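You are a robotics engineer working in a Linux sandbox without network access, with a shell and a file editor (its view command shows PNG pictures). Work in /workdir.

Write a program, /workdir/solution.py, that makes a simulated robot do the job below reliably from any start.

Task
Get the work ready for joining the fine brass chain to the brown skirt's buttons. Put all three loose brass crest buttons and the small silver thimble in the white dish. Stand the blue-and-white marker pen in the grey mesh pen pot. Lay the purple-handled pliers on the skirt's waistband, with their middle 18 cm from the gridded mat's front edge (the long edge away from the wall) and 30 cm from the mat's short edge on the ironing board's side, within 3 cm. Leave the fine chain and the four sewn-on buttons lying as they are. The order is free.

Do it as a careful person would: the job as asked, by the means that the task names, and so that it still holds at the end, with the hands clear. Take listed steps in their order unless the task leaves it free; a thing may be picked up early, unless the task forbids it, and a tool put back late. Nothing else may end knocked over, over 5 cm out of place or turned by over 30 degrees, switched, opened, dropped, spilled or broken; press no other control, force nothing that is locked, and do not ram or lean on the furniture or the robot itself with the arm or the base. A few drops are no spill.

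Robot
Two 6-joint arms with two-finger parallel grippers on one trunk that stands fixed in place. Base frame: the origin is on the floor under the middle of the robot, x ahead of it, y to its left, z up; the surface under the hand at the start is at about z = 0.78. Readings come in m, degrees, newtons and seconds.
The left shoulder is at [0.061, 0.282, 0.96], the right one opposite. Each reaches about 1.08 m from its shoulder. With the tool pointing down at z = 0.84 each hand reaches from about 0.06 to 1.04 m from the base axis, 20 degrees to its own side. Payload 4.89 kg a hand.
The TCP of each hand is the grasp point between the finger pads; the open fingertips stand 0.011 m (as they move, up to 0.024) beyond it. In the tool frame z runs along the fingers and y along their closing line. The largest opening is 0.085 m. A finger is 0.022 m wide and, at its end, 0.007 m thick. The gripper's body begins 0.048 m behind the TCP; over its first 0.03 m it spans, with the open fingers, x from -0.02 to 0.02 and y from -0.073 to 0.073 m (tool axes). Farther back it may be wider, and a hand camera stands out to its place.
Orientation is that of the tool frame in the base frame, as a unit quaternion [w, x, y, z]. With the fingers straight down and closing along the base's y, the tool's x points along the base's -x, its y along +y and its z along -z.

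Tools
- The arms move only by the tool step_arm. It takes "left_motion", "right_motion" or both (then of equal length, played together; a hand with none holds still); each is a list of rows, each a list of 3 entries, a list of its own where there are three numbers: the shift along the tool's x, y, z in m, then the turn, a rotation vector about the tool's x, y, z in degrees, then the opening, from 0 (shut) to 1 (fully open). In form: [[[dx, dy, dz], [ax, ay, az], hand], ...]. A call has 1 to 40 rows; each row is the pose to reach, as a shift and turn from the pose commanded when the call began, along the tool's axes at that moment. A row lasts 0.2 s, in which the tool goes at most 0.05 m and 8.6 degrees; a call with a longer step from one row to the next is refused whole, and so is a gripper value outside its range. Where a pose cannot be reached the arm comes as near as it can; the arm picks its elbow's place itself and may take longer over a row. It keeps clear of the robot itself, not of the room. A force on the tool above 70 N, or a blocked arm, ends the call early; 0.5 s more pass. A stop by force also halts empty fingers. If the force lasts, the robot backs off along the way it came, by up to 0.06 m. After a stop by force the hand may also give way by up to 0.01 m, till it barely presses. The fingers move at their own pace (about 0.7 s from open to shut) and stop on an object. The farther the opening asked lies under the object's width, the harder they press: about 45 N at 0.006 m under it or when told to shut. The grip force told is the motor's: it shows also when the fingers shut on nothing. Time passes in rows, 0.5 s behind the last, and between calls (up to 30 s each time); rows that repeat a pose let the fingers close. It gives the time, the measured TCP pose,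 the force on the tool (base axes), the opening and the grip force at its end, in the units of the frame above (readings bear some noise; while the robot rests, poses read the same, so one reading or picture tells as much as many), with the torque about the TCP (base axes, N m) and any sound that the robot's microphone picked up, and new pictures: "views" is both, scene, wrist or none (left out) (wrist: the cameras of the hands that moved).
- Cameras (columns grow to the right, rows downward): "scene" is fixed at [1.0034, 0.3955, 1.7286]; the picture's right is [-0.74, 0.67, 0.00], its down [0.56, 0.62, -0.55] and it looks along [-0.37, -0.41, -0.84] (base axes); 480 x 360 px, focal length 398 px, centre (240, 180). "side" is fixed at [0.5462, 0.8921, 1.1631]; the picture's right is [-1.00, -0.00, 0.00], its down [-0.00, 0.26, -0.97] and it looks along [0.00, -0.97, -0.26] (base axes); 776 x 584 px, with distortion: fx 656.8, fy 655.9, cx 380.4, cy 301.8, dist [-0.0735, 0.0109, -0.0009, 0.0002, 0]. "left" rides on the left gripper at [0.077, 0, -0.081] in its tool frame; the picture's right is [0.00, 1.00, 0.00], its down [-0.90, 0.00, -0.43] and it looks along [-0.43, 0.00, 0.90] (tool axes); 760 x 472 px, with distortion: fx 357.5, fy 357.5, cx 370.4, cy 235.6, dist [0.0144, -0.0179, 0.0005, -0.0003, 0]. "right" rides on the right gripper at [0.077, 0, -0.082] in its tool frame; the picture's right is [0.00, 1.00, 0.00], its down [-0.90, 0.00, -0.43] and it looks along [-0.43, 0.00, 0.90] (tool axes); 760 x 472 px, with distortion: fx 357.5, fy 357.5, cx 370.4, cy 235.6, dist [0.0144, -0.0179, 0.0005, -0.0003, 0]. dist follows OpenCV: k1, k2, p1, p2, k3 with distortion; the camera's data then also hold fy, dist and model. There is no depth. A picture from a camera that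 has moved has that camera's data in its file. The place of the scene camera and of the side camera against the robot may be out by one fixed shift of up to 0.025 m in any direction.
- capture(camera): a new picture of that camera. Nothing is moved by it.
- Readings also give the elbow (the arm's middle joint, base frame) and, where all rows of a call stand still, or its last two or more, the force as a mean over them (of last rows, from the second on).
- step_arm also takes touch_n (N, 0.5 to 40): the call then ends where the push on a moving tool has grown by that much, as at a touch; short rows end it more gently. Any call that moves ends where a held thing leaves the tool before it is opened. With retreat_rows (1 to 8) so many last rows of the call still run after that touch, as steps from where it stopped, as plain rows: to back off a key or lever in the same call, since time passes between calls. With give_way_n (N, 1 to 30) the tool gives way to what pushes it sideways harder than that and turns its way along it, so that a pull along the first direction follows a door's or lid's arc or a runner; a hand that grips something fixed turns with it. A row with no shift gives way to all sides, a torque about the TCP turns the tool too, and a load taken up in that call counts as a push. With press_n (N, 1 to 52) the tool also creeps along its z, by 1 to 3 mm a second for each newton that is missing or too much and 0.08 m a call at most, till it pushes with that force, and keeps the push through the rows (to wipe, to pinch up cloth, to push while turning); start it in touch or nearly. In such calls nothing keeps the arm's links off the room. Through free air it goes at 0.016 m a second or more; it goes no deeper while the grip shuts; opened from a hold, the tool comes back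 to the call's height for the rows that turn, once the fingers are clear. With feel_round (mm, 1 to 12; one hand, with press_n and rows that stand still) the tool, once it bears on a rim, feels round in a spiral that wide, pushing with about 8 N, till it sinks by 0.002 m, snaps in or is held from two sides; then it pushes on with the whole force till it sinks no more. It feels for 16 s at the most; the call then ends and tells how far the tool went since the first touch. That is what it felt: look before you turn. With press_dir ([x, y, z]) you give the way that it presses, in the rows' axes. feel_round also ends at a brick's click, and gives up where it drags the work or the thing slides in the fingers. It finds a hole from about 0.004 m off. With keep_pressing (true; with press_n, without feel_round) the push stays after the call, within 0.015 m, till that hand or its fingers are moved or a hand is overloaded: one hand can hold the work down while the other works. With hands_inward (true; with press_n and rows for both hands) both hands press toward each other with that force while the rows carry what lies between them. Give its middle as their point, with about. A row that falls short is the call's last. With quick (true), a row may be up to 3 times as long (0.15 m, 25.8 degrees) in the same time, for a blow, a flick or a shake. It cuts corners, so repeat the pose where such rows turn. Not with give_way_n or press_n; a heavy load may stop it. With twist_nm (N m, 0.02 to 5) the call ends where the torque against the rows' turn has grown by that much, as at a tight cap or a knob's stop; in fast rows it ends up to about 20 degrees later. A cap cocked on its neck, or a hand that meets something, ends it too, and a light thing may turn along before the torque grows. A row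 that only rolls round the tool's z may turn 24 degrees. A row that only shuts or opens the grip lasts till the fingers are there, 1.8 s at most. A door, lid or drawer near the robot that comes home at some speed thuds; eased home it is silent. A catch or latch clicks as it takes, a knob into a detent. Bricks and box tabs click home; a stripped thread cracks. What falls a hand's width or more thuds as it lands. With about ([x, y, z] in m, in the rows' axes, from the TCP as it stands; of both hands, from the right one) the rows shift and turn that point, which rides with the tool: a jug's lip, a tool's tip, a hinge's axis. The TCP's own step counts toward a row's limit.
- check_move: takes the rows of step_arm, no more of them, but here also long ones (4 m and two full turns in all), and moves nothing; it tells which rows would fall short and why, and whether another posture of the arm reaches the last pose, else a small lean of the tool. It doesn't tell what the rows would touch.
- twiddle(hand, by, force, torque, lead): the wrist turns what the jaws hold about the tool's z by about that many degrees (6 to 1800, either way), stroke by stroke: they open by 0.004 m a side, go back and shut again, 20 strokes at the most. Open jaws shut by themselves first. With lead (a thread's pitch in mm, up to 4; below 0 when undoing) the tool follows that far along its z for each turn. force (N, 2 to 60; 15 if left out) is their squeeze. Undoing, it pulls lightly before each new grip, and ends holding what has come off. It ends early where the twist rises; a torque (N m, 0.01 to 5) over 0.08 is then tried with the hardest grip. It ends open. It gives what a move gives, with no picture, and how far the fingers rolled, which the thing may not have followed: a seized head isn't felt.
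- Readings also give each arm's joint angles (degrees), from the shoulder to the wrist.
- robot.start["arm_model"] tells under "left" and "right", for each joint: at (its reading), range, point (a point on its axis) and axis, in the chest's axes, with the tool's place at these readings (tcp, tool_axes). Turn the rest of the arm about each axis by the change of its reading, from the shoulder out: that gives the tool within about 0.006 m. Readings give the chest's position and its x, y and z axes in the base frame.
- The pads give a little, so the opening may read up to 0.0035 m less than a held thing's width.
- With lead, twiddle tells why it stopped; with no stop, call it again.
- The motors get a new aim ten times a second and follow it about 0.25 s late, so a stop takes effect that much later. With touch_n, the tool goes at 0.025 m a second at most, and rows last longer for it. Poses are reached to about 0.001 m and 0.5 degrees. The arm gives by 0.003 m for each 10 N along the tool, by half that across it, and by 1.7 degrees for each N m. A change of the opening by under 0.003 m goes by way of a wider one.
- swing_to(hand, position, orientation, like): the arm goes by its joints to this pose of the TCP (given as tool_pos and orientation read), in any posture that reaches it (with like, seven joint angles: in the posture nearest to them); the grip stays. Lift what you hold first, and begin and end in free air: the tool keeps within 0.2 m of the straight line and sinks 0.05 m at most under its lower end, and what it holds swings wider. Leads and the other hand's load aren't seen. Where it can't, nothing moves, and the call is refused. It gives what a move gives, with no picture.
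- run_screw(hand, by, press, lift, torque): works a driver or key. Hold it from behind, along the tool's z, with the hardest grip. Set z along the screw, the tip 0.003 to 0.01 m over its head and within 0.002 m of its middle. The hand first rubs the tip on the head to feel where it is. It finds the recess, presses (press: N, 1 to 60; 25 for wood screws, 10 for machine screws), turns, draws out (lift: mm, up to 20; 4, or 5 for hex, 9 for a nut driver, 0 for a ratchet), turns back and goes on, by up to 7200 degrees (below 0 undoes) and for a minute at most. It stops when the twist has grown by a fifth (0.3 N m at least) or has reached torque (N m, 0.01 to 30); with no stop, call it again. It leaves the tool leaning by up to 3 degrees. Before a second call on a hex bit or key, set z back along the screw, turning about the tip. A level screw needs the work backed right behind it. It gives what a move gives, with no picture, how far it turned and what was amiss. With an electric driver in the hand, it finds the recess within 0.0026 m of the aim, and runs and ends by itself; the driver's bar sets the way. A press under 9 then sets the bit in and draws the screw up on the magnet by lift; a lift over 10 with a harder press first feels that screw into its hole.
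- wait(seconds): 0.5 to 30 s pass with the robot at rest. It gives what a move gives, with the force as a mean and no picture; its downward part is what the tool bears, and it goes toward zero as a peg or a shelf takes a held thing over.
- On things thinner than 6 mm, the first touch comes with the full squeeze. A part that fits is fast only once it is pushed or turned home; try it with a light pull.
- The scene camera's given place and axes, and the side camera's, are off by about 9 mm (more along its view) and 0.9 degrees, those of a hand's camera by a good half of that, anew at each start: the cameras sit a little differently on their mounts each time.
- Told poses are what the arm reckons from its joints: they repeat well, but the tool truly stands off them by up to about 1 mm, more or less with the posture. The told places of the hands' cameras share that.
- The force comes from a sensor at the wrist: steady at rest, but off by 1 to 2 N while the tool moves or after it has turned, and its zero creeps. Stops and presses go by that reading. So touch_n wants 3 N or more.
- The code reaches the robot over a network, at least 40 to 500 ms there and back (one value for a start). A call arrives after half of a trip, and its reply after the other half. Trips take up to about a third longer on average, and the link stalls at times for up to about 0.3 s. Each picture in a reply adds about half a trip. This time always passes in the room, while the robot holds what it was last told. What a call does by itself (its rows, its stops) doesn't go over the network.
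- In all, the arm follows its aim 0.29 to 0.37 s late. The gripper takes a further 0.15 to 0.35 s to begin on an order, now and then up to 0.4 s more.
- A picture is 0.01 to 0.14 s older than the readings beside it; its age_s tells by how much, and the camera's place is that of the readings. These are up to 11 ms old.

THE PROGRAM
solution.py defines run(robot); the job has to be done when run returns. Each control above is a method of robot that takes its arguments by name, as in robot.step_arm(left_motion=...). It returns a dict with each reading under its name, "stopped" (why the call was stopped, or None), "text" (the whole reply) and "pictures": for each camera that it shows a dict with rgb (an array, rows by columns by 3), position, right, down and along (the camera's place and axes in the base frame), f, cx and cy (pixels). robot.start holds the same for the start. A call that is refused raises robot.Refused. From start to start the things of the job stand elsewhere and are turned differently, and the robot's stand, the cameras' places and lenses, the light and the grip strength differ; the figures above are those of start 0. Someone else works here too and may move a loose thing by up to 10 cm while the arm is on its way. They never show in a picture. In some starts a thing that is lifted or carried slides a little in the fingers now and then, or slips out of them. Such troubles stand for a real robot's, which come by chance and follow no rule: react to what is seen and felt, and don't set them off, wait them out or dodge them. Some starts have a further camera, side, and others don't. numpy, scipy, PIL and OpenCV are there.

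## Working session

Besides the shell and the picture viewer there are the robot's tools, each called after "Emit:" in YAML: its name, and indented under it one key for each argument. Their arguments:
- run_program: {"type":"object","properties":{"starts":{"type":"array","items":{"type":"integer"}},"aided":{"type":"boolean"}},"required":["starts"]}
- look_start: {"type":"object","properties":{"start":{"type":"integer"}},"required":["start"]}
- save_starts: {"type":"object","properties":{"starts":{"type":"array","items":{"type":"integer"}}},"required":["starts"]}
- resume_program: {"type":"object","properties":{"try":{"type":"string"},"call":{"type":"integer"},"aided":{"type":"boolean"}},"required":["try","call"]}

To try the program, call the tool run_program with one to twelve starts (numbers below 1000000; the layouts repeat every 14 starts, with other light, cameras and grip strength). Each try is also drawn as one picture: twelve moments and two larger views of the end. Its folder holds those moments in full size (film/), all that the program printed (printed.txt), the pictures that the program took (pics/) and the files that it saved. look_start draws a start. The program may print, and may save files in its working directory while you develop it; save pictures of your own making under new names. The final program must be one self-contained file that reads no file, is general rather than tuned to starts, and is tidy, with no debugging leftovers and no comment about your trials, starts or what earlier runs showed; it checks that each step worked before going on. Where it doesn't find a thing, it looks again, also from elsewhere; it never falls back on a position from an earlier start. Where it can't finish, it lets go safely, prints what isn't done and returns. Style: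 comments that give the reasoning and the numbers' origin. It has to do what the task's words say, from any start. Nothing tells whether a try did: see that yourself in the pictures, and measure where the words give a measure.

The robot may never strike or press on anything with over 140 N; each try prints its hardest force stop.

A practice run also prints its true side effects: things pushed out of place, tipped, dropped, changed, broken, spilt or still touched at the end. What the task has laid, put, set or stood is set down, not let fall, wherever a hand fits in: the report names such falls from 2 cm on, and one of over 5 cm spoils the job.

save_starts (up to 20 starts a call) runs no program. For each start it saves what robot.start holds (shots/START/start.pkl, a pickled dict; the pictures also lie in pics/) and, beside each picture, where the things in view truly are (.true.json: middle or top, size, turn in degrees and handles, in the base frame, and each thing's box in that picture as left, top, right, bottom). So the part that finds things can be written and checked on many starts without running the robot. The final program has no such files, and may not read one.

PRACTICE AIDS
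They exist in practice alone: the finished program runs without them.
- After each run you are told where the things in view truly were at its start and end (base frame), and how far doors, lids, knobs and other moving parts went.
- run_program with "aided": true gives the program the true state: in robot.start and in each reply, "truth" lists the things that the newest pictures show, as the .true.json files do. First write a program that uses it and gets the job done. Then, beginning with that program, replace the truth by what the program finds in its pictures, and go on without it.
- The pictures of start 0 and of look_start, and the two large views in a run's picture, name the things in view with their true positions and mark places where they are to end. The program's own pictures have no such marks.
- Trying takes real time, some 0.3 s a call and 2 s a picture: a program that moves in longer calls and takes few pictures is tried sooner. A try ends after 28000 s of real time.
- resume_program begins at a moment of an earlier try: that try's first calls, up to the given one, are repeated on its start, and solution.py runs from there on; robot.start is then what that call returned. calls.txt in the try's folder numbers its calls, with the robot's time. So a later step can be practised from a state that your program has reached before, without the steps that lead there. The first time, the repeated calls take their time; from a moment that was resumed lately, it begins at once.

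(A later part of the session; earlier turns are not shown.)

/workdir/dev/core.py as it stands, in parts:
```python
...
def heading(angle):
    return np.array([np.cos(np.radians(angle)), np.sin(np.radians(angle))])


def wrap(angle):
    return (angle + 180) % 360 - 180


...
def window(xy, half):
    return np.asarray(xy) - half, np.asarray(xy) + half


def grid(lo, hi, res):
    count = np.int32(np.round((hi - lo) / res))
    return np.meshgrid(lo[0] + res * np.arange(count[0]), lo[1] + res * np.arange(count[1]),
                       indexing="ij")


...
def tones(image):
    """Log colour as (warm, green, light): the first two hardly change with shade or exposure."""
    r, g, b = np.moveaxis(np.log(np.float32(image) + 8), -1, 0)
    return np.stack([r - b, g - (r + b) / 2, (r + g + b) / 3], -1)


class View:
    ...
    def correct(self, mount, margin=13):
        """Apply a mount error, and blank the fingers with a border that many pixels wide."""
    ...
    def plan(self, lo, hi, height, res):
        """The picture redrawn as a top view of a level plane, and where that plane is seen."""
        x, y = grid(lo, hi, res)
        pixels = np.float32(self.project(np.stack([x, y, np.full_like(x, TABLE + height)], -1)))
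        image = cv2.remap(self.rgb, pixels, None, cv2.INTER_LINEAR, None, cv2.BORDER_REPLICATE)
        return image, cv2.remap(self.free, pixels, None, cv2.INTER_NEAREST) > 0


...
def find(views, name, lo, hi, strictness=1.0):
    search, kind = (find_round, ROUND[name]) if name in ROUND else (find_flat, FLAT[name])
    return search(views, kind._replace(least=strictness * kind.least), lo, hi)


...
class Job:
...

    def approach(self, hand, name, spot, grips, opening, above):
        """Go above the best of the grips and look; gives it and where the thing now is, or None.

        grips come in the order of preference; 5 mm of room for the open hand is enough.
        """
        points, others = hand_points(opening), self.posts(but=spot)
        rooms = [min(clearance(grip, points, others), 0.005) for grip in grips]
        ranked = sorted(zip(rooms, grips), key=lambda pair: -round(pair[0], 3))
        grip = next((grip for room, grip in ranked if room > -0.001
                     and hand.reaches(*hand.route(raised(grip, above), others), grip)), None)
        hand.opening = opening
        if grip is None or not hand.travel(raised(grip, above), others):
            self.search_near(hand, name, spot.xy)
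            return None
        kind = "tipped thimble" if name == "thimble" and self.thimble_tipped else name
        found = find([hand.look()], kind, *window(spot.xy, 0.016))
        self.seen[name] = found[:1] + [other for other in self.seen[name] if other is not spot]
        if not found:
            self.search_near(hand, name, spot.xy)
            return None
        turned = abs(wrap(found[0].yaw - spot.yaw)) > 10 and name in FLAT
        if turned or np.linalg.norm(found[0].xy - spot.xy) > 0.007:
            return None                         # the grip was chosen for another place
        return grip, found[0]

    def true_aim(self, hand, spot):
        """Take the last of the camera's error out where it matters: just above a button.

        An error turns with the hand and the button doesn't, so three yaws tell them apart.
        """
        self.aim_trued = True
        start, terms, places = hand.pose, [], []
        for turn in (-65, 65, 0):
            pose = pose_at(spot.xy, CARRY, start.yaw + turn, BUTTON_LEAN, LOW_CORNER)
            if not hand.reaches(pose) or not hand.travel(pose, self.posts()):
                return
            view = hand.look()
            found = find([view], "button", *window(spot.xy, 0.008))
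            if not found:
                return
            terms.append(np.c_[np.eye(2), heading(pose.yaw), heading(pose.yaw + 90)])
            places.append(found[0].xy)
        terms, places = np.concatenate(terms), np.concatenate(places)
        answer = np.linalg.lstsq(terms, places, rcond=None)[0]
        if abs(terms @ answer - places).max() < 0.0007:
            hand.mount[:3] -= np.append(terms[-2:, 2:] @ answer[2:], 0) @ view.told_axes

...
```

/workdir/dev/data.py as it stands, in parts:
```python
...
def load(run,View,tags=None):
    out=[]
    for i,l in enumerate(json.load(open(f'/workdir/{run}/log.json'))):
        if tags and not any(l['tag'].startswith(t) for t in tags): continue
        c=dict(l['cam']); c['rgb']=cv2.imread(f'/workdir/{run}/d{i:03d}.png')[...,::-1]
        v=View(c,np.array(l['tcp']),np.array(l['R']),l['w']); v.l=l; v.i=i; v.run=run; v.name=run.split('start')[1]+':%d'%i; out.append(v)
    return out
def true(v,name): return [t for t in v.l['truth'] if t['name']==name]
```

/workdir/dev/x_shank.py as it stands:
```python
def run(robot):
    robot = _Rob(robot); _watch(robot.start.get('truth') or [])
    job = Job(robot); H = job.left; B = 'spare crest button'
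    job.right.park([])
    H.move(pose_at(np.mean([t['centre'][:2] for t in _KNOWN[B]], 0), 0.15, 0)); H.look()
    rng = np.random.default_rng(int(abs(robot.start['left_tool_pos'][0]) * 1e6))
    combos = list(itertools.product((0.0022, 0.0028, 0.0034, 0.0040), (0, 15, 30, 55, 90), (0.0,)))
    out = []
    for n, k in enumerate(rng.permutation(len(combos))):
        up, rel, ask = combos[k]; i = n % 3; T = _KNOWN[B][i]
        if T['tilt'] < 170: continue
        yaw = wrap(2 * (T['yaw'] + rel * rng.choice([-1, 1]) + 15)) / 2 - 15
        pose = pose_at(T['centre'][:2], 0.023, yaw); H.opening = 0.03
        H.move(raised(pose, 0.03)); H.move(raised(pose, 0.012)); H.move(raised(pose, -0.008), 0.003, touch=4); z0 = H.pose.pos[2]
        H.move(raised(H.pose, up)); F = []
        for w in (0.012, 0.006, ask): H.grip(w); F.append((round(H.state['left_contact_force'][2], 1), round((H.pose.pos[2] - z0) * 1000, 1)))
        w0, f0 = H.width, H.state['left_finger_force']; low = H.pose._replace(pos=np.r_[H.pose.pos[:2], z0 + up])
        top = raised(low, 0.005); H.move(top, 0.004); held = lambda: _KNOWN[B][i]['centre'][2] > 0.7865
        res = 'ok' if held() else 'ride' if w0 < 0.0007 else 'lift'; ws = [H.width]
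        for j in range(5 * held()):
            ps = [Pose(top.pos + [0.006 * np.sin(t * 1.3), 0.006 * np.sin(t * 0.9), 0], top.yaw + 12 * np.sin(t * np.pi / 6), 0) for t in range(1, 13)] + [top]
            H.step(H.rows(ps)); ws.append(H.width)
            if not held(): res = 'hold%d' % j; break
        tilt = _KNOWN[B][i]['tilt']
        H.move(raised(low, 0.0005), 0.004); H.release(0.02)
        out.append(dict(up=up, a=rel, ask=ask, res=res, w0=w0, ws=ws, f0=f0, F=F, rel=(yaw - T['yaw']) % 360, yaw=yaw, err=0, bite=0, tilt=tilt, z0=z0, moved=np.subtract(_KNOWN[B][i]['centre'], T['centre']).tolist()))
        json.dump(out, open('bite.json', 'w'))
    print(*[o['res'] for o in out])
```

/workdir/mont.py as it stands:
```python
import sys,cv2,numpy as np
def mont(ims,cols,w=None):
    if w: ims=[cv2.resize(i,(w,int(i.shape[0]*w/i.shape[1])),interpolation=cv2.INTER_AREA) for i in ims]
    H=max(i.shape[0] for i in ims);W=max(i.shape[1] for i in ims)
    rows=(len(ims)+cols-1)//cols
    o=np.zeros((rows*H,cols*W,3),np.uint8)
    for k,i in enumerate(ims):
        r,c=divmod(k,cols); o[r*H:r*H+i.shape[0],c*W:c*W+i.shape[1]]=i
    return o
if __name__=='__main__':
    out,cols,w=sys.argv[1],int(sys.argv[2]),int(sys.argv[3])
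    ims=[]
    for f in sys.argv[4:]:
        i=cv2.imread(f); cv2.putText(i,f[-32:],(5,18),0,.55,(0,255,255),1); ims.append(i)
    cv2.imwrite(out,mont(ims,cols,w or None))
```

```bash
cd /workdir && cat > dev/t_loop.py <<'E'
import sys; sys.path[:0]=['dev','.']
from core import *; from data import *
D=[]
if not os.path.exists('dev/loop.pkl'):
    for r in sorted(glob.glob('runs/01[89]_start*')):
        for v in load(r,View,['approach','true_aim']):
            v.correct(np.array(v.l['mount'])); v.wood=np.array(v.l['wood'])
            t=min(true(v,'spare crest button'),key=lambda t:np.linalg.norm(np.subtract(t['centre'],v.l['tcp'])))
            f=find([v],'button',*window(t['centre'][:2],.008))
            if f: D.append((r[-2:],v.plan(*window(f[0].xy,.006),.0068,.0002)[0],t['yaw'],np.degrees(np.arctan2(*(f[0].xy-v.pos[:2])[::-1]))))
    pickle.dump(D,open('dev/loop.pkl','wb'))
D=pickle.load(open('dev/loop.pkl','rb')); print(len(D))
from mont import mont
ims=[]
for s,im,y,a in D[::4][:72]:
    c=cv2.resize(cv2.normalize(im,None,0,255,cv2.NORM_MINMAX)[...,::-1],(120,120),interpolation=cv2.INTER_CUBIC); h=heading(y)[::-1]
    cv2.line(c,np.int32(60+h*40),np.int32(60+h*58),(0,0,255)); ims.append(c)
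cv2.imwrite('v/a.png',mont(ims,12))
x,y=grid(*window((0,0),.006),.0002)
for sig in (.001,.0014,.002):
  for blur in (.8,1.5):
   for bias in (0,.15):
    E=[]
    for s,im,t,a in D:
        L=cv2.GaussianBlur(tones(im)[...,2],(0,0),blur); gx,gy=np.gradient(L); w=np.exp(-(x*x+y*y)/2/sig**2)
        z=(w*(gx+1j*gy)**2).sum()/(w*(gx*gx+gy*gy)).sum()+bias*np.exp(2j*np.radians(a))*-1
        E.append(wrap(2*(np.degrees(np.angle(z))/2+90-t))/2)
    E=np.abs(E); print(sig,blur,bias,'<10 %.2f <18 %.2f <25 %.2f'%tuple((E<k).mean() for k in(10,18,25)))
E
python dev/t_loop.py
```

```text
329
0.001 0.8 0 <10 0.53 <18 0.76 <25 0.87
0.001 0.8 0.15 <10 0.47 <18 0.71 <25 0.80
0.001 1.5 0 <10 0.45 <18 0.69 <25 0.78
0.001 1.5 0.15 <10 0.44 <18 0.67 <25 0.75
0.0014 0.8 0 <10 0.55 <18 0.76 <25 0.86
0.0014 0.8 0.15 <10 0.45 <18 0.69 <25 0.81
0.0014 1.5 0 <10 0.49 <18 0.68 <25 0.77
0.0014 1.5 0.15 <10 0.40 <18 0.64 <25 0.75
0.002 0.8 0 <10 0.46 <18 0.69 <25 0.81
0.002 0.8 0.15 <10 0.37 <18 0.61 <25 0.73
0.002 1.5 0 <10 0.39 <18 0.60 <25 0.71
0.002 1.5 0.15 <10 0.32 <18 0.56 <25 0.68
```

```bash
cd /workdir && wc -l dev/core.py && sed -n 1,420p dev/core.py
```

```text
1089 dev/core.py
"""Get the skirt's work table ready: buttons and thimble into the dish, pliers onto the
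waistband, marker into the pen pot.

Everything is found with the two hand cameras. Each thing is looked at again from close by
just before it is gripped, its hold is checked by the fingers' opening, and the result is
checked in a new picture. A thing that was moved or has slipped is searched for and taken anew.
The left hand works on the left half of the table (buttons, thimble), the right hand on the
right half (pliers, marker). Lengths are in metres and angles in degrees; "height" is above
the table. The sizes of the things are measured from top views of them.
"""
import itertools
from collections import namedtuple

import cv2
import numpy as np
from scipy.optimize import least_squares
from scipy.spatial.transform import Rotation

TABLE = 0.78            # from the robot's description; every grip feels for the exact surface
MAT_THICK = 0.002
MAX_OPEN = 0.085
FROM_FRONT, FROM_SIDE = 0.18, 0.30      # the pliers' place on the mat, from the task
BUTTONS = 3

Pose = namedtuple("Pose", "pos yaw lean")
Spot = namedtuple("Spot", "xy yaw score")


# ---------------------------------------------------------------- geometry

def heading(angle):
    return np.array([np.cos(np.radians(angle)), np.sin(np.radians(angle))])


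def wrap(angle):
    return (angle + 180) % 360 - 180


def ramp(x, zero, one):
    return np.clip((x - zero) / (one - zero), 0, 1)


def vertex(before, peak, after):
    """Where a parabola through three samples peaks, in samples from the middle one."""
    return np.clip(0.5 * (before - after) / min(before - 2 * peak + after, -1e-9), -0.5, 0.5)


def tool_axes(yaw, lean):
    """Fingers down, the camera looking along yaw; a lean above 0 tips the fingers toward it."""
    return (Rotation.from_euler("z", yaw, degrees=True).as_matrix() @ np.diag([-1.0, 1.0, -1.0])
            @ Rotation.from_euler("y", lean, degrees=True).as_matrix())


def pose_at(xy, height, yaw, lean=0, point=(0, 0, 0)):
    """The pose that brings a point of the tool frame to xy at that height."""
    return Pose(np.array([*xy, TABLE + height]) - tool_axes(yaw, lean) @ point, yaw, lean)


def raised(pose, rise):
    return pose._replace(pos=pose.pos + [0, 0, rise])


def blend(a, b, share):
    return Pose(*(x + share * (y - x) for x, y in zip(a, b)))


def window(xy, half):
    return np.asarray(xy) - half, np.asarray(xy) + half


def grid(lo, hi, res):
    count = np.int32(np.round((hi - lo) / res))
    return np.meshgrid(lo[0] + res * np.arange(count[0]), lo[1] + res * np.arange(count[1]),
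                       indexing="ij")


def peaks(score, least, res):
    """The inner cells of a map that beat all within 12 mm (no two things are nearer), best first."""
    size = 2 * int(0.012 / res) + 1
    peak = (score > least) & (score == cv2.dilate(score, np.ones((size, size))))
    return sorted(np.argwhere(peak[1:-1, 1:-1]) + 1, key=lambda cell: -score[tuple(cell)])


def tip_reach(opening):
    """The fingertips swing outward as they close: 0.011 beyond the TCP open, 0.024 shut."""
    return np.interp(opening, [0.025, 0.038, 0.051, 0.068, 0.085],
                     [0.024, 0.0226, 0.0205, 0.0166, 0.011])


def finger_boxes(opening):
    """Boxes (two corners, tool frame) round each finger's tip, shank, knuckle and links."""
    tip, gap = tip_reach(opening), opening / 2
    finger = [((-0.011, gap, tip - 0.008), (0.011, gap + 0.0075, tip)),
              ((-0.011, gap, tip - 0.040), (0.011, gap + 0.014, tip - 0.008)),
              ((-0.019, gap, tip - 0.058), (0.019, gap + 0.030, tip - 0.040)),
              ((-0.019, 0.010, -0.095), (0.019, 0.073, tip - 0.058))]
    return [np.array(box) * [1, side, 1] for box in finger for side in (1, -1)]


def hand_points(opening):
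    """Points at most 8 mm apart that fill the fingers, the gripper's body and the camera."""
    boxes = finger_boxes(opening) + [((-0.052, -0.038, -0.13), (0.04, 0.038, -0.08)),
                                     ((0.04, -0.02, -0.12), (0.10, 0.02, -0.08))]
    return np.array([p for box in boxes for p in itertools.product(
        *(np.linspace(a, b, int(abs(b - a) / 0.008) + 2) for a, b in zip(*box)))])


def clearance(pose, points, posts):
    """The least gap between tool points and upright cylinders (x, y, radius, height)."""
    world = pose.pos + points @ tool_axes(pose.yaw, pose.lean).T
    gap = 1.0
    for x, y, radius, height in posts:
        beside = np.hypot(world[:, 0] - x, world[:, 1] - y) - radius
        gap = min(gap, np.maximum(beside, world[:, 2] - TABLE - height).min())
    return gap


# ---------------------------------------------------------------- pictures

def tones(image):
    """Log colour as (warm, green, light): the first two hardly change with shade or exposure."""
    r, g, b = np.moveaxis(np.log(np.float32(image) + 8), -1, 0)
    return np.stack([r - b, g - (r + b) / 2, (r + g + b) / 3], -1)


class View:
    """One picture of a hand camera, with the pose and opening of the hand that took it."""

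    def __init__(self, picture, tcp, tool, opening):
        self.rgb = np.ascontiguousarray(picture["rgb"])
        self.told_pos = np.array(picture["position"], float)
        self.told_axes = np.array([picture[k] for k in ("right", "down", "along")], float).T
        self.focal = np.array([picture["f"], picture.get("fy", picture["f"])])
        self.centre = np.array([picture["cx"], picture["cy"]])
        self.dist = picture.get("dist", np.zeros(5))
        self.fingers = [tcp + np.array(list(itertools.product(*box.T))).clip(-0.07) @ tool.T
                        for box in finger_boxes(opening)]
        self.wood = np.zeros(3, np.float32)
        self.correct(np.zeros(6), margin=40)

    def camera(self, mount):
        """The camera's place and axes, given its mount's error (shift and turn, its own axes)."""
        return (self.told_pos + self.told_axes @ mount[:3],
                self.told_axes @ Rotation.from_rotvec(mount[3:]).as_matrix())

    def correct(self, mount, margin=13):
        """Apply a mount error, and blank the fingers with a border that many pixels wide."""
        self.pos, self.axes = self.camera(mount)
        self.free = np.ones(self.rgb.shape[:2], np.uint8)
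        for corners in self.fingers:
            hull = cv2.convexHull(np.int32(self.project(corners)))
            cv2.fillConvexPoly(self.free, hull, 0)
            cv2.polylines(self.free, [hull], True, 0, margin)

    def project(self, points):
        local = (points - self.pos) @ self.axes
        depth = np.maximum(local[..., 2], 1e-3)
        x, y = local[..., 0] / depth, local[..., 1] / depth
        k1, k2, p1, p2, k3 = self.dist
        r = np.minimum(x * x + y * y, 2.0)      # the lens formula holds only inside the picture
        gain = 1 + r * (k1 + r * (k2 + r * k3))
        bent = [x * gain + 2 * p1 * x * y + p2 * (r + 2 * x * x),
                y * gain + 2 * p2 * x * y + p1 * (r + 2 * y * y)]
        return np.stack(bent, -1) * self.focal + self.centre

    def plan(self, lo, hi, height, res):
        """The picture redrawn as a top view of a level plane, and where that plane is seen."""
        x, y = grid(lo, hi, res)
        pixels = np.float32(self.project(np.stack([x, y, np.full_like(x, TABLE + height)], -1)))
        image = cv2.remap(self.rgb, pixels, None, cv2.INTER_LINEAR, None, cv2.BORDER_REPLICATE)
        return image, cv2.remap(self.free, pixels, None, cv2.INTER_NEAREST) > 0


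def same_points(a, b, lo, hi, reach):
    """Patches of grain and print found in both views, at most reach mm apart.

    Gives their rays in each camera's axes, and their heights (mat or bare wood, by colour).
    """
    res, half = 0.001, 16
    wide = half + reach
    (image, seen), (other, seen_too) = a.plan(lo, hi, 0, res), b.plan(lo, hi, 0, res)
    grain, grain_too = (cv2.GaussianBlur(light, (0, 0), 0.8) - cv2.GaussianBlur(light, (0, 0), 5)
                        for light in (tones(image)[..., 2], tones(other)[..., 2]))
    shared = cv2.erode(np.uint8(seen & seen_too), np.ones((2 * wide + 1,) * 2), borderValue=0)
    corners = cv2.goodFeaturesToTrack(grain, 120, 0.002, 14, mask=shared, blockSize=15)
    found = []
    for col, row in np.int32([] if corners is None else corners[:, 0]):
        patch = np.s_[row - half:row + half + 1, col - half:col + half + 1]
        around = np.s_[row - wide:row + wide + 1, col - wide:col + wide + 1]
        fit = cv2.matchTemplate(grain_too[around], grain[patch], cv2.TM_CCOEFF_NORMED)
        i, j = np.unravel_index(fit.argmax(), fit.shape)
        if fit[i, j] > 0.7 and 0 < i < 2 * reach and 0 < j < 2 * reach:
            red, _, blue = image[patch].mean((0, 1))
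            found.append([row, col, row + i - reach + vertex(*fit[i - 1:i + 2, j]),
                          col + j - reach + vertex(*fit[i, j - 1:j + 2]),
                          MAT_THICK * (blue > 0.8 * red)])
    found = np.reshape(found, (-1, 5))
    rays = [(np.c_[lo + cells * res, np.full(len(found), TABLE)] - view.pos) @ view.axes
            for view, cells in ((a, found[:, :2]), (b, found[:, 2:4]))]
    return *rays, found[:, 4]


def calibrate(views, lo, hi):
    """The mount error that makes one camera's views of the table agree with each other.

    The camera sits some 5 mm and 0.5 degrees off its told place, too much for a button. The
    first pass allows for all of that; the second is narrow enough to rule out the next grid line.
    """
    mount, expected = np.zeros(6), np.repeat([0.005, 0.01], 3)

    def landing(view, rays, heights, error):
        pos, axes = view.camera(error)
        rays = rays @ axes.T
        return pos[:2] + rays[:, :2] * ((TABLE + heights - pos[2]) / rays[:, 2])[:, None]

    def gaps(error, pairs):
        apart = [landing(a, rays, heights, error) - landing(b, others, heights, error)
                 for a, b, rays, others, heights in pairs]
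        return np.r_[np.concatenate(apart).ravel(), 0.0003 * error / expected]

    for reach in (18, 4):
        pairs = [(a, b, *same_points(a, b, lo, hi, reach))
                 for a, b in itertools.combinations(views, 2)]
        for scale in (0.003, 0.001, 0.0004):    # ever harder on matches that aren't on the table
            mount = least_squares(gaps, mount, args=(pairs,), loss="cauchy", f_scale=scale,
                                  x_scale=0.01).x
        for view in views:
            view.correct(mount)
    return mount


def wood_tone(views):
    """Bare wood fills most of the table's front strip; all colours are judged against it."""
    plans = [view.plan(np.array([0.45, -0.6]), np.array([0.70, 0.6]), 0, 0.005) for view in views]
    return np.median(np.concatenate([tones(image[seen]) for image, seen in plans]), 0)


def mosaic(views, lo, hi, height, res):
    """Tones against the wood's in one top view; near and steep views count most."""
    x, y = grid(lo, hi, res)
    total = weight = 0
    for view in views:
        image, seen = view.plan(lo, hi, height, res)
        above = view.pos[2] - TABLE - height
        far = (x - view.pos[0]) ** 2 + (y - view.pos[1]) ** 2 + above ** 2
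        share = np.float32(seen * above ** 2 / far ** 3)[..., None]
        total, weight = total + share * (tones(image) - view.wood), weight + share
    return total / np.maximum(weight, 1e-9), weight[..., 0] > 0


# ---------------------------------------------------------------- finding round things

# rings: (height, radius, the part of it that shows as an edge), which make up the outline.
# bands: (height, inner radius, outer radius, range of warm, range of green), colours that must
# hold. Against the wood, neutral white or grey is about -0.45 warm and -0.04 green, the mat's
# navy -0.8 and -0.09, brass 0 and +0.05, the skirt -0.25 and -0.19.
# In a single view a low wide rim looks like a high narrow one, so dish and pot want two views.
Round = namedtuple("Round", "res least views rings bands")
ROUND = {
    # Its back shows rings within rings. The second band keeps out the buttons sewn to the skirt.
    "button": Round(0.001, 0.28, 1,
                    [(0.0035, r, "all") for r in (0.0105, 0.010, 0.0085, 0.006, 0.004)],
                    [(0.003, 0, 0.008, (-0.28, 0.4), (0.015, 0.10)),
                     (0.003, 0.014, 0.020, (-1.5, 0.5), (-0.125, 0.2))]),
    # A cone that mirrors its surroundings, so it may be anything from grey to the wood's colour.
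    "thimble": Round(0.001, 0.44, 1,
                     [(0.022, 0.0047, "all"), (0.001, 0.0088, "near"), (0.006, 0.008, "sides"),
                      (0.011, 0.0074, "sides"), (0.016, 0.0066, "sides")],
                     [(0.011, 0, 0.005, (-0.54, 0.08), (-0.065, 0.012))]),
    "dish": Round(0.002, 0.5, 2, [(0.0195, 0.0497, "all")],
                  [(0.016, 0.034, 0.045, (-0.62, -0.2), (-0.12, 0.03))]),
    "pot": Round(0.002, 0.45, 2,
                 [(0.097, 0.040, "all"), (0.097, 0.037, "all"), (0.003, 0.0405, "near"),
                  (0.030, 0.040, "sides"), (0.065, 0.040, "sides")],
                 [(0.097, 0.035, 0.040, (-0.72, -0.12), (-0.12, 0.03))]),
}


def edge_field(image):
    """Edge directions as vectors of doubled angle: about 1 long for a clear edge, less for grain."""
    smooth = cv2.GaussianBlur(tones(image), (0, 0), 0.8) * np.float32([1, 2, 1])
    gx, gy = np.gradient(smooth, axis=(0, 1))
    power = (gx * gx + gy * gy).sum(-1) + 0.04 ** 2
    return (gx * gx - gy * gy).sum(-1) / power, (2 * gx * gy).sum(-1) / power


def outline_fit(view, rings, lo, hi, res):
    """For every place: how well the edges follow an outline there, and how much of it is seen."""
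    pad = int(max(radius for _, radius, _ in rings) / res) + 3
    x, y = grid(lo, hi, res)
    away = np.arctan2(y - view.pos[1], x - view.pos[0])
    fields, fit, seen, whole = {}, 0, 0, 0
    for height in {height for height, _, _ in rings}:
        image, free = view.plan(lo - pad * res, hi + pad * res, height, res)
        fields[height] = np.float32(np.dstack([*edge_field(image), free]) * free[..., None])
    for angle in range(0, 360, 15):
        facing = np.cos(away - np.radians(angle))
        shown = {"all": np.float32(1), "near": np.float32(facing < 0.3),
                 "sides": np.float32(abs(facing) < 0.27)}
        for height, radius, part in rings:
            down, across = -pad - radius * heading(angle) / res
            field = cv2.warpAffine(fields[height], np.array([[1, 0, across], [0, 1, down]]),
                                   x.shape[::-1])
            fit = fit + shown[part] * (field[..., :2] @ np.float32(heading(2 * angle)))
            seen, whole = seen + shown[part] * field[..., 2], whole + shown[part]
    return fit / whole, seen / whole


def band_holds(views, xy, band):
    height, inner, outer, warm, green = band
    res = outer / 12
    colour, seen = mosaic(views, *window(xy, outer), height, res)
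    x, y = grid(*window((0, 0), outer), res)
    inside = seen & (np.hypot(x, y) >= inner) & (np.hypot(x, y) <= outer)
    if not inside.any():
        return False
    mean = colour[inside].mean(0)
    return warm[0] < mean[0] < warm[1] and green[0] < mean[1] < green[1]


def find_round(views, kind, lo, hi):
    """The places between lo and hi where a round thing of that kind shows, best first."""
    fit, seen = np.sum([outline_fit(view, kind.rings, lo, hi, kind.res) for view in views], 0)
    score = np.float32(fit / np.maximum(seen, min(kind.views, len(views))))
    spots = []
    for i, j in peaks(score, kind.least, kind.res):
        cell = [i + vertex(*score[i - 1:i + 2, j]), j + vertex(*score[i, j - 1:j + 2])]
        xy = lo + kind.res * np.array(cell)
        if all(band_holds(views, xy, band) for band in kind.bands):
            spots.append(Spot(xy, 0.0, score[i, j]))
    return spots


# ---------------------------------------------------------------- finding flat things

def strip(start, end, *offsets):
    """Points on lines along a thing's axis; the arguments are in mm."""
    return np.array([(x, y) for x in range(start, end + 1, 2) for y in offsets]) / 1000


def handles(offset, end=0):
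    """Points offset mm outside the middle lines of the pliers' handles, from the pivot back."""
    x = np.arange(-76, end + 1, 2)
    y = np.interp(x, [-77, -65, -50, -40, -30, -20, -10, 0],
                  [21.5, 22.7, 21, 18.5, 14.5, 9.5, 6.5, 11]) + offset
    return np.r_[np.c_[x, y], np.c_[x, -y]] / 1000


def paints(colour):
    """How far each place has the marker's blue and white, the handles' purple, a metal's grey."""
    warm, green, _ = np.moveaxis(colour, -1, 0)
    return {"blue": ramp(warm, -0.75, -1.25),
            "white": ramp(warm, -0.15, -0.35) * ramp(warm, -0.95, -0.7) * ramp(green, -0.25, -0.15),
            "purple": ramp(green, -0.20, -0.33) * ramp(warm, -0.25, -0.40),
            "grey": ramp(warm, -0.04, -0.24)}


# parts: (paint, points, weight); a weight below 0 marks where that paint must not be.
Flat = namedtuple("Flat", "height least parts")
FLAT = {
    # 135 mm long, x from its middle toward the 48 mm cap; the other end is blue for 8 mm.
    "marker": Flat(0.009, 0.6, [
        ("blue", strip(22, 66, -7, -3, 3, 7), 0.5),
        ("blue", np.r_[strip(22, 66, -15, 15), strip(72, 78, -6, 0, 6), strip(8, 16, -4, 4)], -0.7),
        ("white", strip(-56, 14, -6, -2, 2, 6), 0.35), ("white", strip(-56, 14, -13, 13), -0.15),
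        ("blue", strip(-66, -62, -4, 0, 4), 0.15), ("blue", strip(-56, 6, -4, 4), -0.3)]),
    # x from the pivot toward the nose; a spring holds the handles at this spread.
    "pliers": Flat(0.005, 0.55, [("purple", np.r_[handles(-1), handles(1)], 1.0),
                                 ("purple", np.r_[handles(8), handles(-8, -24)], -1.0)]),
    # On its side the thimble is a grey patch of 22 by 15 mm with bare wood all round.
    "tipped thimble": Flat(0.007, 0.5, [
        ("grey", strip(-8, 8, -5, -2, 2, 5), 1.0),
        ("grey", np.r_[strip(-14, 14, -14, 14), strip(16, 18, -8, 0, 8),
                       strip(-18, -16, -8, 0, 8)], -1.5)]),
}


def flat_fits(views, kind, lo, hi, res, yaws):
    """The places between lo and hi where a flat thing fits better than nearby, best first."""
    pad = int(0.085 / res)                      # no part lies farther from a thing's origin
    colour, seen = mosaic(views, lo - pad * res, hi + pad * res, kind.height, res)
    maps = {paint: np.float32(share * seen) for paint, share in paints(colour).items()}
    scores = []
    for yaw in yaws:
        stencils = {paint: np.zeros((2 * pad + 1,) * 2, np.float32) for paint, _, _ in kind.parts}
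        for paint, points, weight in kind.parts:
            cells = np.round(points @ [heading(yaw), heading(yaw + 90)] / res) + pad
            np.add.at(stencils[paint], tuple(np.int32(cells).T), weight / len(points))
        scores.append(sum(cv2.matchTemplate(maps[paint], stencil, cv2.TM_CCORR)
                          for paint, stencil in stencils.items()))
    score, best = np.max(scores, 0), np.argmax(scores, 0)
    return [Spot(lo + res * np.array([i, j]), wrap(yaws[best[i, j]]), score[i, j])
            for i, j in peaks(score, 0.8 * kind.least, res)]


def find_flat(views, kind, lo, hi):
    """The places between lo and hi where a flat thing of that kind shows, best first."""
    spots = []
    for rough in flat_fits(views, kind, lo, hi, 0.002, range(0, 360, 6))[:8]:
        spots += flat_fits(views, kind, *window(rough.xy, 0.008), 0.001,
                           rough.yaw + np.arange(-6, 7))[:1]
    return sorted((spot for spot in spots if spot.score > kind.least), key=lambda spot: -spot.score)


def find(views, name, lo, hi, strictness=1.0):
    search, kind = (find_round, ROUND[name]) if name in ROUND else (find_flat, FLAT[name])
    return search(views, kind._replace(least=strictness * kind.least), lo, hi)


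def find_pliers_place(views):
    """Where the pliers' middle belongs, with the mat's yaw; None unless both edges show.

    An edge is a straight run of wood beside the mat's navy border. The wall is ahead of the
    robot and the ironing board on its right, so the two edges face -x and -y.
    """
    lo, hi, res = np.array([0.55, -0.85]), np.array([1.15, 0.45]), 0.002
    colour, seen = mosaic(views, lo, hi, MAT_THICK, res)
    wood = ramp(colour[..., 0], -0.35, -0.15) * seen
    navy = ramp(colour[..., 0], -0.35, -0.55) * ramp(colour[..., 2], -0.1, -0.4) * seen
    cells = np.stack(grid(lo, hi, res), -1)
```

```bash
cd /workdir && sed -n 420,800p dev/core.py
```

```text
    cells = np.stack(grid(lo, hi, res), -1)

    def edge(yaw, axis):
        """The length, offset and yaw of the longest edge across that direction."""
        step = np.roll(wood, 2, axis) * np.roll(navy, -2, axis)
        bins = np.int32(np.round((cells @ heading(yaw) + 2) / res))
        votes = np.convolve(np.bincount(bins.ravel(), step.ravel()), np.ones(3) / 3, "same")
        return votes.max() * res, votes.argmax() * res - 2, yaw

    front_length, front, yaw = max(edge(yaw, 0) for yaw in np.arange(-20, 20.1, 0.25))
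    side_length, side, _ = edge(yaw + 90, 1)
    if front_length < 0.25 or side_length < 0.07:
        return None
    xy = (front + FROM_FRONT) * heading(yaw) + (side + FROM_SIDE) * heading(yaw + 90)
    return Spot(xy, yaw, side_length)


# ---------------------------------------------------------------- one hand

# What a hand holds: where it was gripped, the least opening that still means "held", and
# points on its underside (tool frame).
Load = namedtuple("Load", "pose width points")


class Hand:
    def __init__(self, robot, side):
        self.robot, self.side, self.state = robot, side, robot.start
        self.mirror = 1 if side == "left" else -1
        self.opening = MAX_OPEN                 # as asked for; sent along with every row
        self.turned = 0.0                       # keeps the yaw continuous beyond 180 degrees
        self.load = None
        self.mount = self.wood = None

    @property
    def axes(self):
        w, x, y, z = self.state[self.side + "_orientation"]
        return Rotation.from_quat([x, y, z, w]).as_matrix()

    @property
    def pose(self):
        _, across, along = self.axes.T
        yaw = self.turned + wrap(np.degrees(np.arctan2(-across[0], across[1])) - self.turned)
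        lean = np.degrees(np.arctan2(-along[:2] @ heading(yaw), -along[2]))
        return Pose(np.array(self.state[self.side + "_tool_pos"]), yaw, lean)

    @property
    def width(self):
        return self.state[self.side + "_grip_width"]

    @property
    def dropped(self):
        return self.load is not None and self.width < self.load.width

    def rows(self, poses):
        pos, back = self.pose.pos, self.axes.T
        return [[(back @ (pose.pos - pos)).tolist(),
                 Rotation.from_matrix(back @ tool_axes(pose.yaw, pose.lean))
                 .as_rotvec(degrees=True).tolist(), self.opening / MAX_OPEN] for pose in poses]

    def step(self, rows, **options):
        """Run rows and say why they stopped. After a call that broke off, read the arm anew."""
        try:
            self.state = self.robot.step_arm(**{self.side + "_motion": rows}, **options)
            return self.state["stopped"] or ""
        except self.robot.Refused:
            self.state = self.robot.wait(seconds=0.5)
            return "refused"

    def move(self, goal, speed=0.045, touch=None):
        """Go straight to a pose, by at most speed per row; False if something stopped the hand.

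        Free moves start and end softly, which makes their middle 1.5 times as fast as their mean.
        """
        for _ in range(4):
            start = self.pose
            turn = np.hypot(goal.yaw - start.yaw, goal.lean - start.lean)
            count = int(1.5 * max(np.linalg.norm(goal.pos - start.pos) / speed, turn / 8)) + 1
            shares = np.arange(1, count + 1)[:40] / count
            if not touch:
                shares = shares ** 2 * (3 - 2 * shares)
            stopped = self.step(self.rows([blend(start, goal, share) for share in shares]),
                                **({"touch_n": touch} if touch else {}))
            self.turned = blend(start, goal, shares[-1] / 2).yaw
            self.turned = self.pose.yaw
            again = stopped == "refused" or ("left the tool" in stopped and self.load is None)
            if not again and (stopped or count <= 40):
                return not stopped
        return False

    def reaches(self, *poses):
        """Whether the arm, as it is bent now, can pass through these poses."""
        legs = zip((self.pose, *poses), poses)
        rows = self.rows([blend(a, b, share) for a, b in legs for share in (0.25, 0.5, 0.75, 1)])
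        try:
            reply = self.robot.check_move(**{self.side + "_motion": rows})
        except self.robot.Refused:
            return False
        return "every row is in reach" in reply["text"]

    def route(self, goal, posts):
        """Up, across and down, 8 mm clear of the posts.

        A load goes as low as it can, so that it comes to no harm if it slips. An empty hand
        crosses the table above a pot with the marker in it, wherever that may stand by now.
        """
        start, points = self.pose, hand_points(self.opening)
        level = max(start.pos[2], goal.pos[2])
        if self.load is not None:
            points = np.r_[hand_points(self.width), self.load.points]
        elif np.linalg.norm((goal.pos - start.pos)[:2]) > 0.06:
            level = max(level, TABLE + 0.18)
        for z in level + np.arange(0, 0.25, 0.01):
            up, over = raised(start, z - start.pos[2]), raised(goal, z - goal.pos[2])
            if all(clearance(blend(up, over, share), points, posts) > 0.008
                   for share in np.linspace(0, 1, 25)):
                break
        return [pose for pose, skip in ((up, start), (over, goal))
                if abs(pose.pos[2] - skip.pos[2]) > 0.002] + [goal]

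    def travel(self, goal, posts):
        """Go to a pose round the posts; False if the hand didn't get there with its load."""
        for pose in self.route(goal, posts):
            if not self.move(pose, 0.045 if self.load is None else 0.025) or self.dropped:
                return False
        return np.linalg.norm(self.pose.pos - goal.pos) < 0.006

    def grip(self, opening):
        self.opening = opening
        self.step([[[0, 0, 0], [0, 0, 0], opening / MAX_OPEN]])

    def take(self, pose, back_off, squeezes, widths, underside):
        """Grip at a pose whose fingertips are on the table; True if the thing comes up too.

        The fingers feel for the surface and back off from it, then close through the squeezes.
        The opening must end between the widths. underside is in the base frame.
        """
        self.move(raised(pose, 0.012))
        self.move(raised(pose, -0.008), 0.003, touch=4)
        # Cloth on the mat is the highest that anything lies on; above that a finger is on a thing.
        if self.pose.pos[2] < pose.pos[2] + 0.009:
            self.move(raised(self.pose, back_off))
            opening = self.opening
            for squeeze in squeezes:
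                self.grip(squeeze)
            if widths[0] < self.width < widths[1]:
                self.load = Load(self.pose, widths[0], (underside - self.pose.pos) @ self.axes)
                if self.move(raised(self.pose, 0.012), 0.008) and not self.dropped:
                    return True
            self.load = None
            self.grip(opening)
        self.move(raised(self.pose, 0.03))
        return False

    def set_down(self, pose, retreat=0.05):
        """Lower the load to a pose, or until it touches, and let go; False if it left early."""
        self.move(raised(pose, 0.012), 0.015)
        if not self.dropped:
            self.move(pose, 0.003, touch=3)
        if self.dropped:
            return False
        self.release(retreat)
        return True

    def release(self, retreat, gap=0.007):
        """Open by the gap, wait 1.2 s for the late gripper, and draw back along the fingers."""
        start = self.pose
        away = start._replace(pos=start.pos - retreat * self.axes[:, 2])
        self.opening, self.load = min(self.width + gap, MAX_OPEN), None
        shares = [0] * 6 + [0.05, 0.15, 0.35, 0.6, 0.85, 1]
        if self.step(self.rows([blend(start, away, share) for share in shares])):
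            self.grip(self.opening)
            self.move(away, 0.02)

    def look(self):
        picture = self.robot.capture(camera=self.side)["pictures"][self.side]
        view = View(picture, self.pose.pos, self.axes, self.width)
        if self.mount is not None:
            view.correct(self.mount)
            view.wood = self.wood
        return view

    def look_down(self, xy, height, yaw, posts):
        """A picture with xy nearly under the camera; at arm's length the hand leans out to it."""
        if self.load is None:
            self.opening = MAX_OPEN
        poses = [pose_at(xy + ahead * heading(yaw), height, yaw, lean)
                 for ahead, lean in ((0.03, 0), (-0.02, -12))]
        self.travel(next((pose for pose in poses if self.reaches(pose)), poses[-1]), posts)
        return self.look()

    def survey(self, posts):
        """Overlapping views of this hand's half of the table; the first ones calibrate it.

        They differ in height, yaw and lean, so that each part of the mount's error shows.
        """
        views = []
        if self.load is None:
            self.opening = MAX_OPEN
        for x, y, height, yaw, lean in ((0.60, 0.52, 0.32, 0, 0), (0.50, 0.42, 0.28, 0, 0),
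                                        (0.50, 0.10, 0.28, 0, 0), (0.66, 0.20, 0.22, 70, 12),
                                        (0.66, 0.36, 0.22, -70, -10), (0.78, 0.46, 0.24, 0, 0),
                                        (0.76, 0.22, 0.22, 0, 0)):
            self.travel(pose_at((x, self.mirror * y), height, self.mirror * yaw, lean), posts)
            views.append(self.look())
        if self.mount is None:
            self.mount = calibrate(views, np.array([0.40, -0.75]), np.array([1.0, 0.75]))
            self.wood = wood_tone(views)
            for view in views:
                view.wood = self.wood
        return views

    def park(self, posts):
        """Beside the trunk, off the table and out of the other arm's way."""
        self.opening = MAX_OPEN
        self.travel(pose_at((0.33, self.mirror * 0.55), 0.37, 0), posts)


# ---------------------------------------------------------------- the job

# A button is only 2.5 mm thick at its rim. Level fingertips ride up on so thin an edge, but the
# low corners of slightly leaning fingers bite it, if they meet it close to its middle line.
BUTTON_LEAN, LOW_CORNER = 10, np.array([-0.011, 0, 0.024])
# Each new try turns the hand to other facets of the rim and varies how far the corners reach
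# past the middle line.
BUTTON_YAWS = (0, -34, 34, -56, 56, -11, 79, -79, 11)
BUTTON_BITES = (0.0007, 0.0007, 0.0012, 0.0002, 0.0007, 0.0017, -0.0002)
DISH_FLOOR, DISH_SPOT = 0.004, 0.016    # four spots this far out fit its flat floor, 23 mm apart
CARRY = 0.030                           # underside of a load: 1 cm over the dish's rim
PLIERS_NECK, PLIERS_MIDDLE = 0.009, 0.023       # behind the pivot
# The marker is gripped 20 mm from one end by a hand that leans 30 degrees away from the other.
# Leaning 48 degrees the other way then hangs it 12 degrees off upright, the camera clear of the pot.
MARKER_HALF, MARKER_HOLD, MARKER_LEAN, POT_LEAN = 0.0675, 0.047, 30, -48
POT_RIM = 0.098
HALVES = {"left": (np.array([0.39, -0.25]), np.array([0.97, 0.70])),
          "right": (np.array([0.39, -0.70]), np.array([0.97, 0.28]))}


class Job:
    def __init__(self, robot):
        self.left, self.right = Hand(robot, "left"), Hand(robot, "right")
        # The dish, the pot and whatever is not yet where it belongs.
        self.seen = {name: [] for name in ("dish", "pot", "pliers", "marker", "button", "thimble")}
        self.pliers_place = None
        self.in_dish = []                       # buttons, from the dish's middle
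        self.thimble_spot = None                # likewise, where the thimble was let go
        self.thimble_handled = self.thimble_tipped = self.pot_filled = self.aim_trued = False

    # ------------------------------------------------------------ what is where

    def posts(self, but=None):
        """All known things but one as upright cylinders (x, y, radius, height)."""
        shapes = {"dish": [(0, 0.051, 0.021)] + [(0, 0.03, 0.027)] * (self.thimble_spot is not None),
                  "pot": [(0, 0.055, 0.142) if self.pot_filled else (0, 0.042, POT_RIM)],
                  "button": [(0, 0.0105, 0.008)], "thimble": [(0, 0.012, 0.024)],
                  "marker": [(x, 0.011, 0.022) for x in np.linspace(-0.058, 0.058, 11)],
                  "pliers": [(0.022, 0.011, 0.01), (0, 0.014, 0.01), (-0.025, 0.018, 0.01),
                             (-0.055, 0.028, 0.01)]}
        return [(*(spot.xy + along * heading(spot.yaw)), radius, height)
                for name, spots in self.seen.items() for spot in spots if spot is not but
                for along, radius, height in shapes[name]]

    def belongs(self, name, spot):
        """Whether a thing seen there is already where the task wants it."""
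        if name in ("button", "thimble"):
            return any(np.linalg.norm(spot.xy - dish.xy) < 0.045 for dish in self.seen["dish"])
        if name == "pliers" and self.pliers_place is not None:
            middle = spot.xy - PLIERS_MIDDLE * heading(spot.yaw)
            return np.linalg.norm(middle - self.pliers_place.xy) < 0.018    # the task allows 0.03
        return False

    def note(self, name, views, lo, hi):
        """Replace what is known of a kind of thing between lo and hi by what the views show."""
        def outside(spot):
            return (spot.xy < lo).any() or (spot.xy > hi).any()

        def on_its_own(spot):
            return all(np.hypot(x - spot.xy[0], y - spot.xy[1]) > radius
                       for x, y, radius, _ in self.posts())

        kept, self.seen[name] = list(filter(outside, self.seen[name])), []
        found = [spot for spot in find(views, name, lo, hi) if not self.belongs(name, spot)]
        if name == "thimble":                   # bits of bigger things can look much like it
            found = list(filter(on_its_own, found))
            self.thimble_tipped = not found and self.thimble_handled
            if self.thimble_tipped:
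                found = list(filter(on_its_own, find(views, "tipped thimble", lo, hi)))
        self.seen[name] = (found + kept)[:BUTTONS if name == "button" else 1]

    def search_near(self, hand, name, xy):
        """Look from three sides at all places where a thing pushed or dropped at xy may be."""
        views = [hand.look_down(xy, 0.21, yaw, self.posts()) for yaw in (-70, 0, 70)]
        self.note(name, views, *window(xy, 0.15))

    def search_all(self, hand, *names):
        """Survey the hand's half; where a thing doesn't show for sure, go closer to what may be it."""
        views = hand.survey(self.posts())
        for name in names:
            self.note(name, views, *HALVES[hand.side])
            doubtful = [] if self.seen[name] else find(views, name, *HALVES[hand.side], 0.65)
            for spot in doubtful[:4]:
                if not self.seen[name] and not self.belongs(name, spot):
                    view = hand.look_down(spot.xy, 0.16, 0, self.posts())
                    self.note(name, [view], *window(spot.xy, 0.02))
        return views

    def confirm(self, hand, name, view):
        """The dish or the pot as a view shows it; if it has left, search for it and give None."""
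        known = self.seen[name][0]
        found = find([view], name, *window(known.xy, 0.04))
        if found:
            self.seen[name] = found[:1]
            return found[0]
        self.search_near(hand, name, known.xy)
        if not self.seen[name]:
            self.search_all(hand, name)
        return None

    def survey(self):
        self.left.park([])
        views = self.search_all(self.right, "pot", "pliers", "marker")
        self.right.park([])
        views += self.search_all(self.left, "dish", "button", "thimble")
        self.pliers_place = find_pliers_place(views)

    # ------------------------------------------------------------ taking things

    def approach(self, hand, name, spot, grips, opening, above):
        """Go above the best of the grips and look; gives it and where the thing now is, or None.

        grips come in the order of preference; 5 mm of room for the open hand is enough.
        """
        points, others = hand_points(opening), self.posts(but=spot)
        rooms = [min(clearance(grip, points, others), 0.005) for grip in grips]
        ranked = sorted(zip(rooms, grips), key=lambda pair: -round(pair[0], 3))
        grip = next((grip for room, grip in ranked if room > -0.001
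                     and hand.reaches(*hand.route(raised(grip, above), others), grip)), None)
        hand.opening = opening
        if grip is None or not hand.travel(raised(grip, above), others):
            self.search_near(hand, name, spot.xy)
            return None
        kind = "tipped thimble" if name == "thimble" and self.thimble_tipped else name
        found = find([hand.look()], kind, *window(spot.xy, 0.016))
        self.seen[name] = found[:1] + [other for other in self.seen[name] if other is not spot]
        if not found:
            self.search_near(hand, name, spot.xy)
            return None
        turned = abs(wrap(found[0].yaw - spot.yaw)) > 10 and name in FLAT
        if turned or np.linalg.norm(found[0].xy - spot.xy) > 0.007:
            return None                         # the grip was chosen for another place
        return grip, found[0]

    def true_aim(self, hand, spot):
        """Take the last of the camera's error out where it matters: just above a button.

        An error turns with the hand and the button doesn't, so three yaws tell them apart.
        """
        self.aim_trued = True
        start, terms, places = hand.pose, [], []
        for turn in (-65, 65, 0):
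            pose = pose_at(spot.xy, CARRY, start.yaw + turn, BUTTON_LEAN, LOW_CORNER)
            if not hand.reaches(pose) or not hand.travel(pose, self.posts()):
                return
            view = hand.look()
            found = find([view], "button", *window(spot.xy, 0.008))
            if not found:
                return
            terms.append(np.c_[np.eye(2), heading(pose.yaw), heading(pose.yaw + 90)])
            places.append(found[0].xy)
        terms, places = np.concatenate(terms), np.concatenate(places)
        answer = np.linalg.lstsq(terms, places, rcond=None)[0]
        if abs(terms @ answer - places).max() < 0.0007:
            hand.mount[:3] -= np.append(terms[-2:, 2:] @ answer[2:], 0) @ view.told_axes

    def take_button(self, hand, spot, failures):
        def grip_at(xy, yaw):
            bite = BUTTON_BITES[failures % len(BUTTON_BITES)]
            return pose_at(xy + bite * heading(yaw), 0, yaw, BUTTON_LEAN, LOW_CORNER)

        liked = BUTTON_YAWS[failures % len(BUTTON_YAWS)]
        yaws = sorted(np.arange(-15, 16) * 11.25, key=lambda yaw: abs(yaw - liked))
        for _ in range(2):
```

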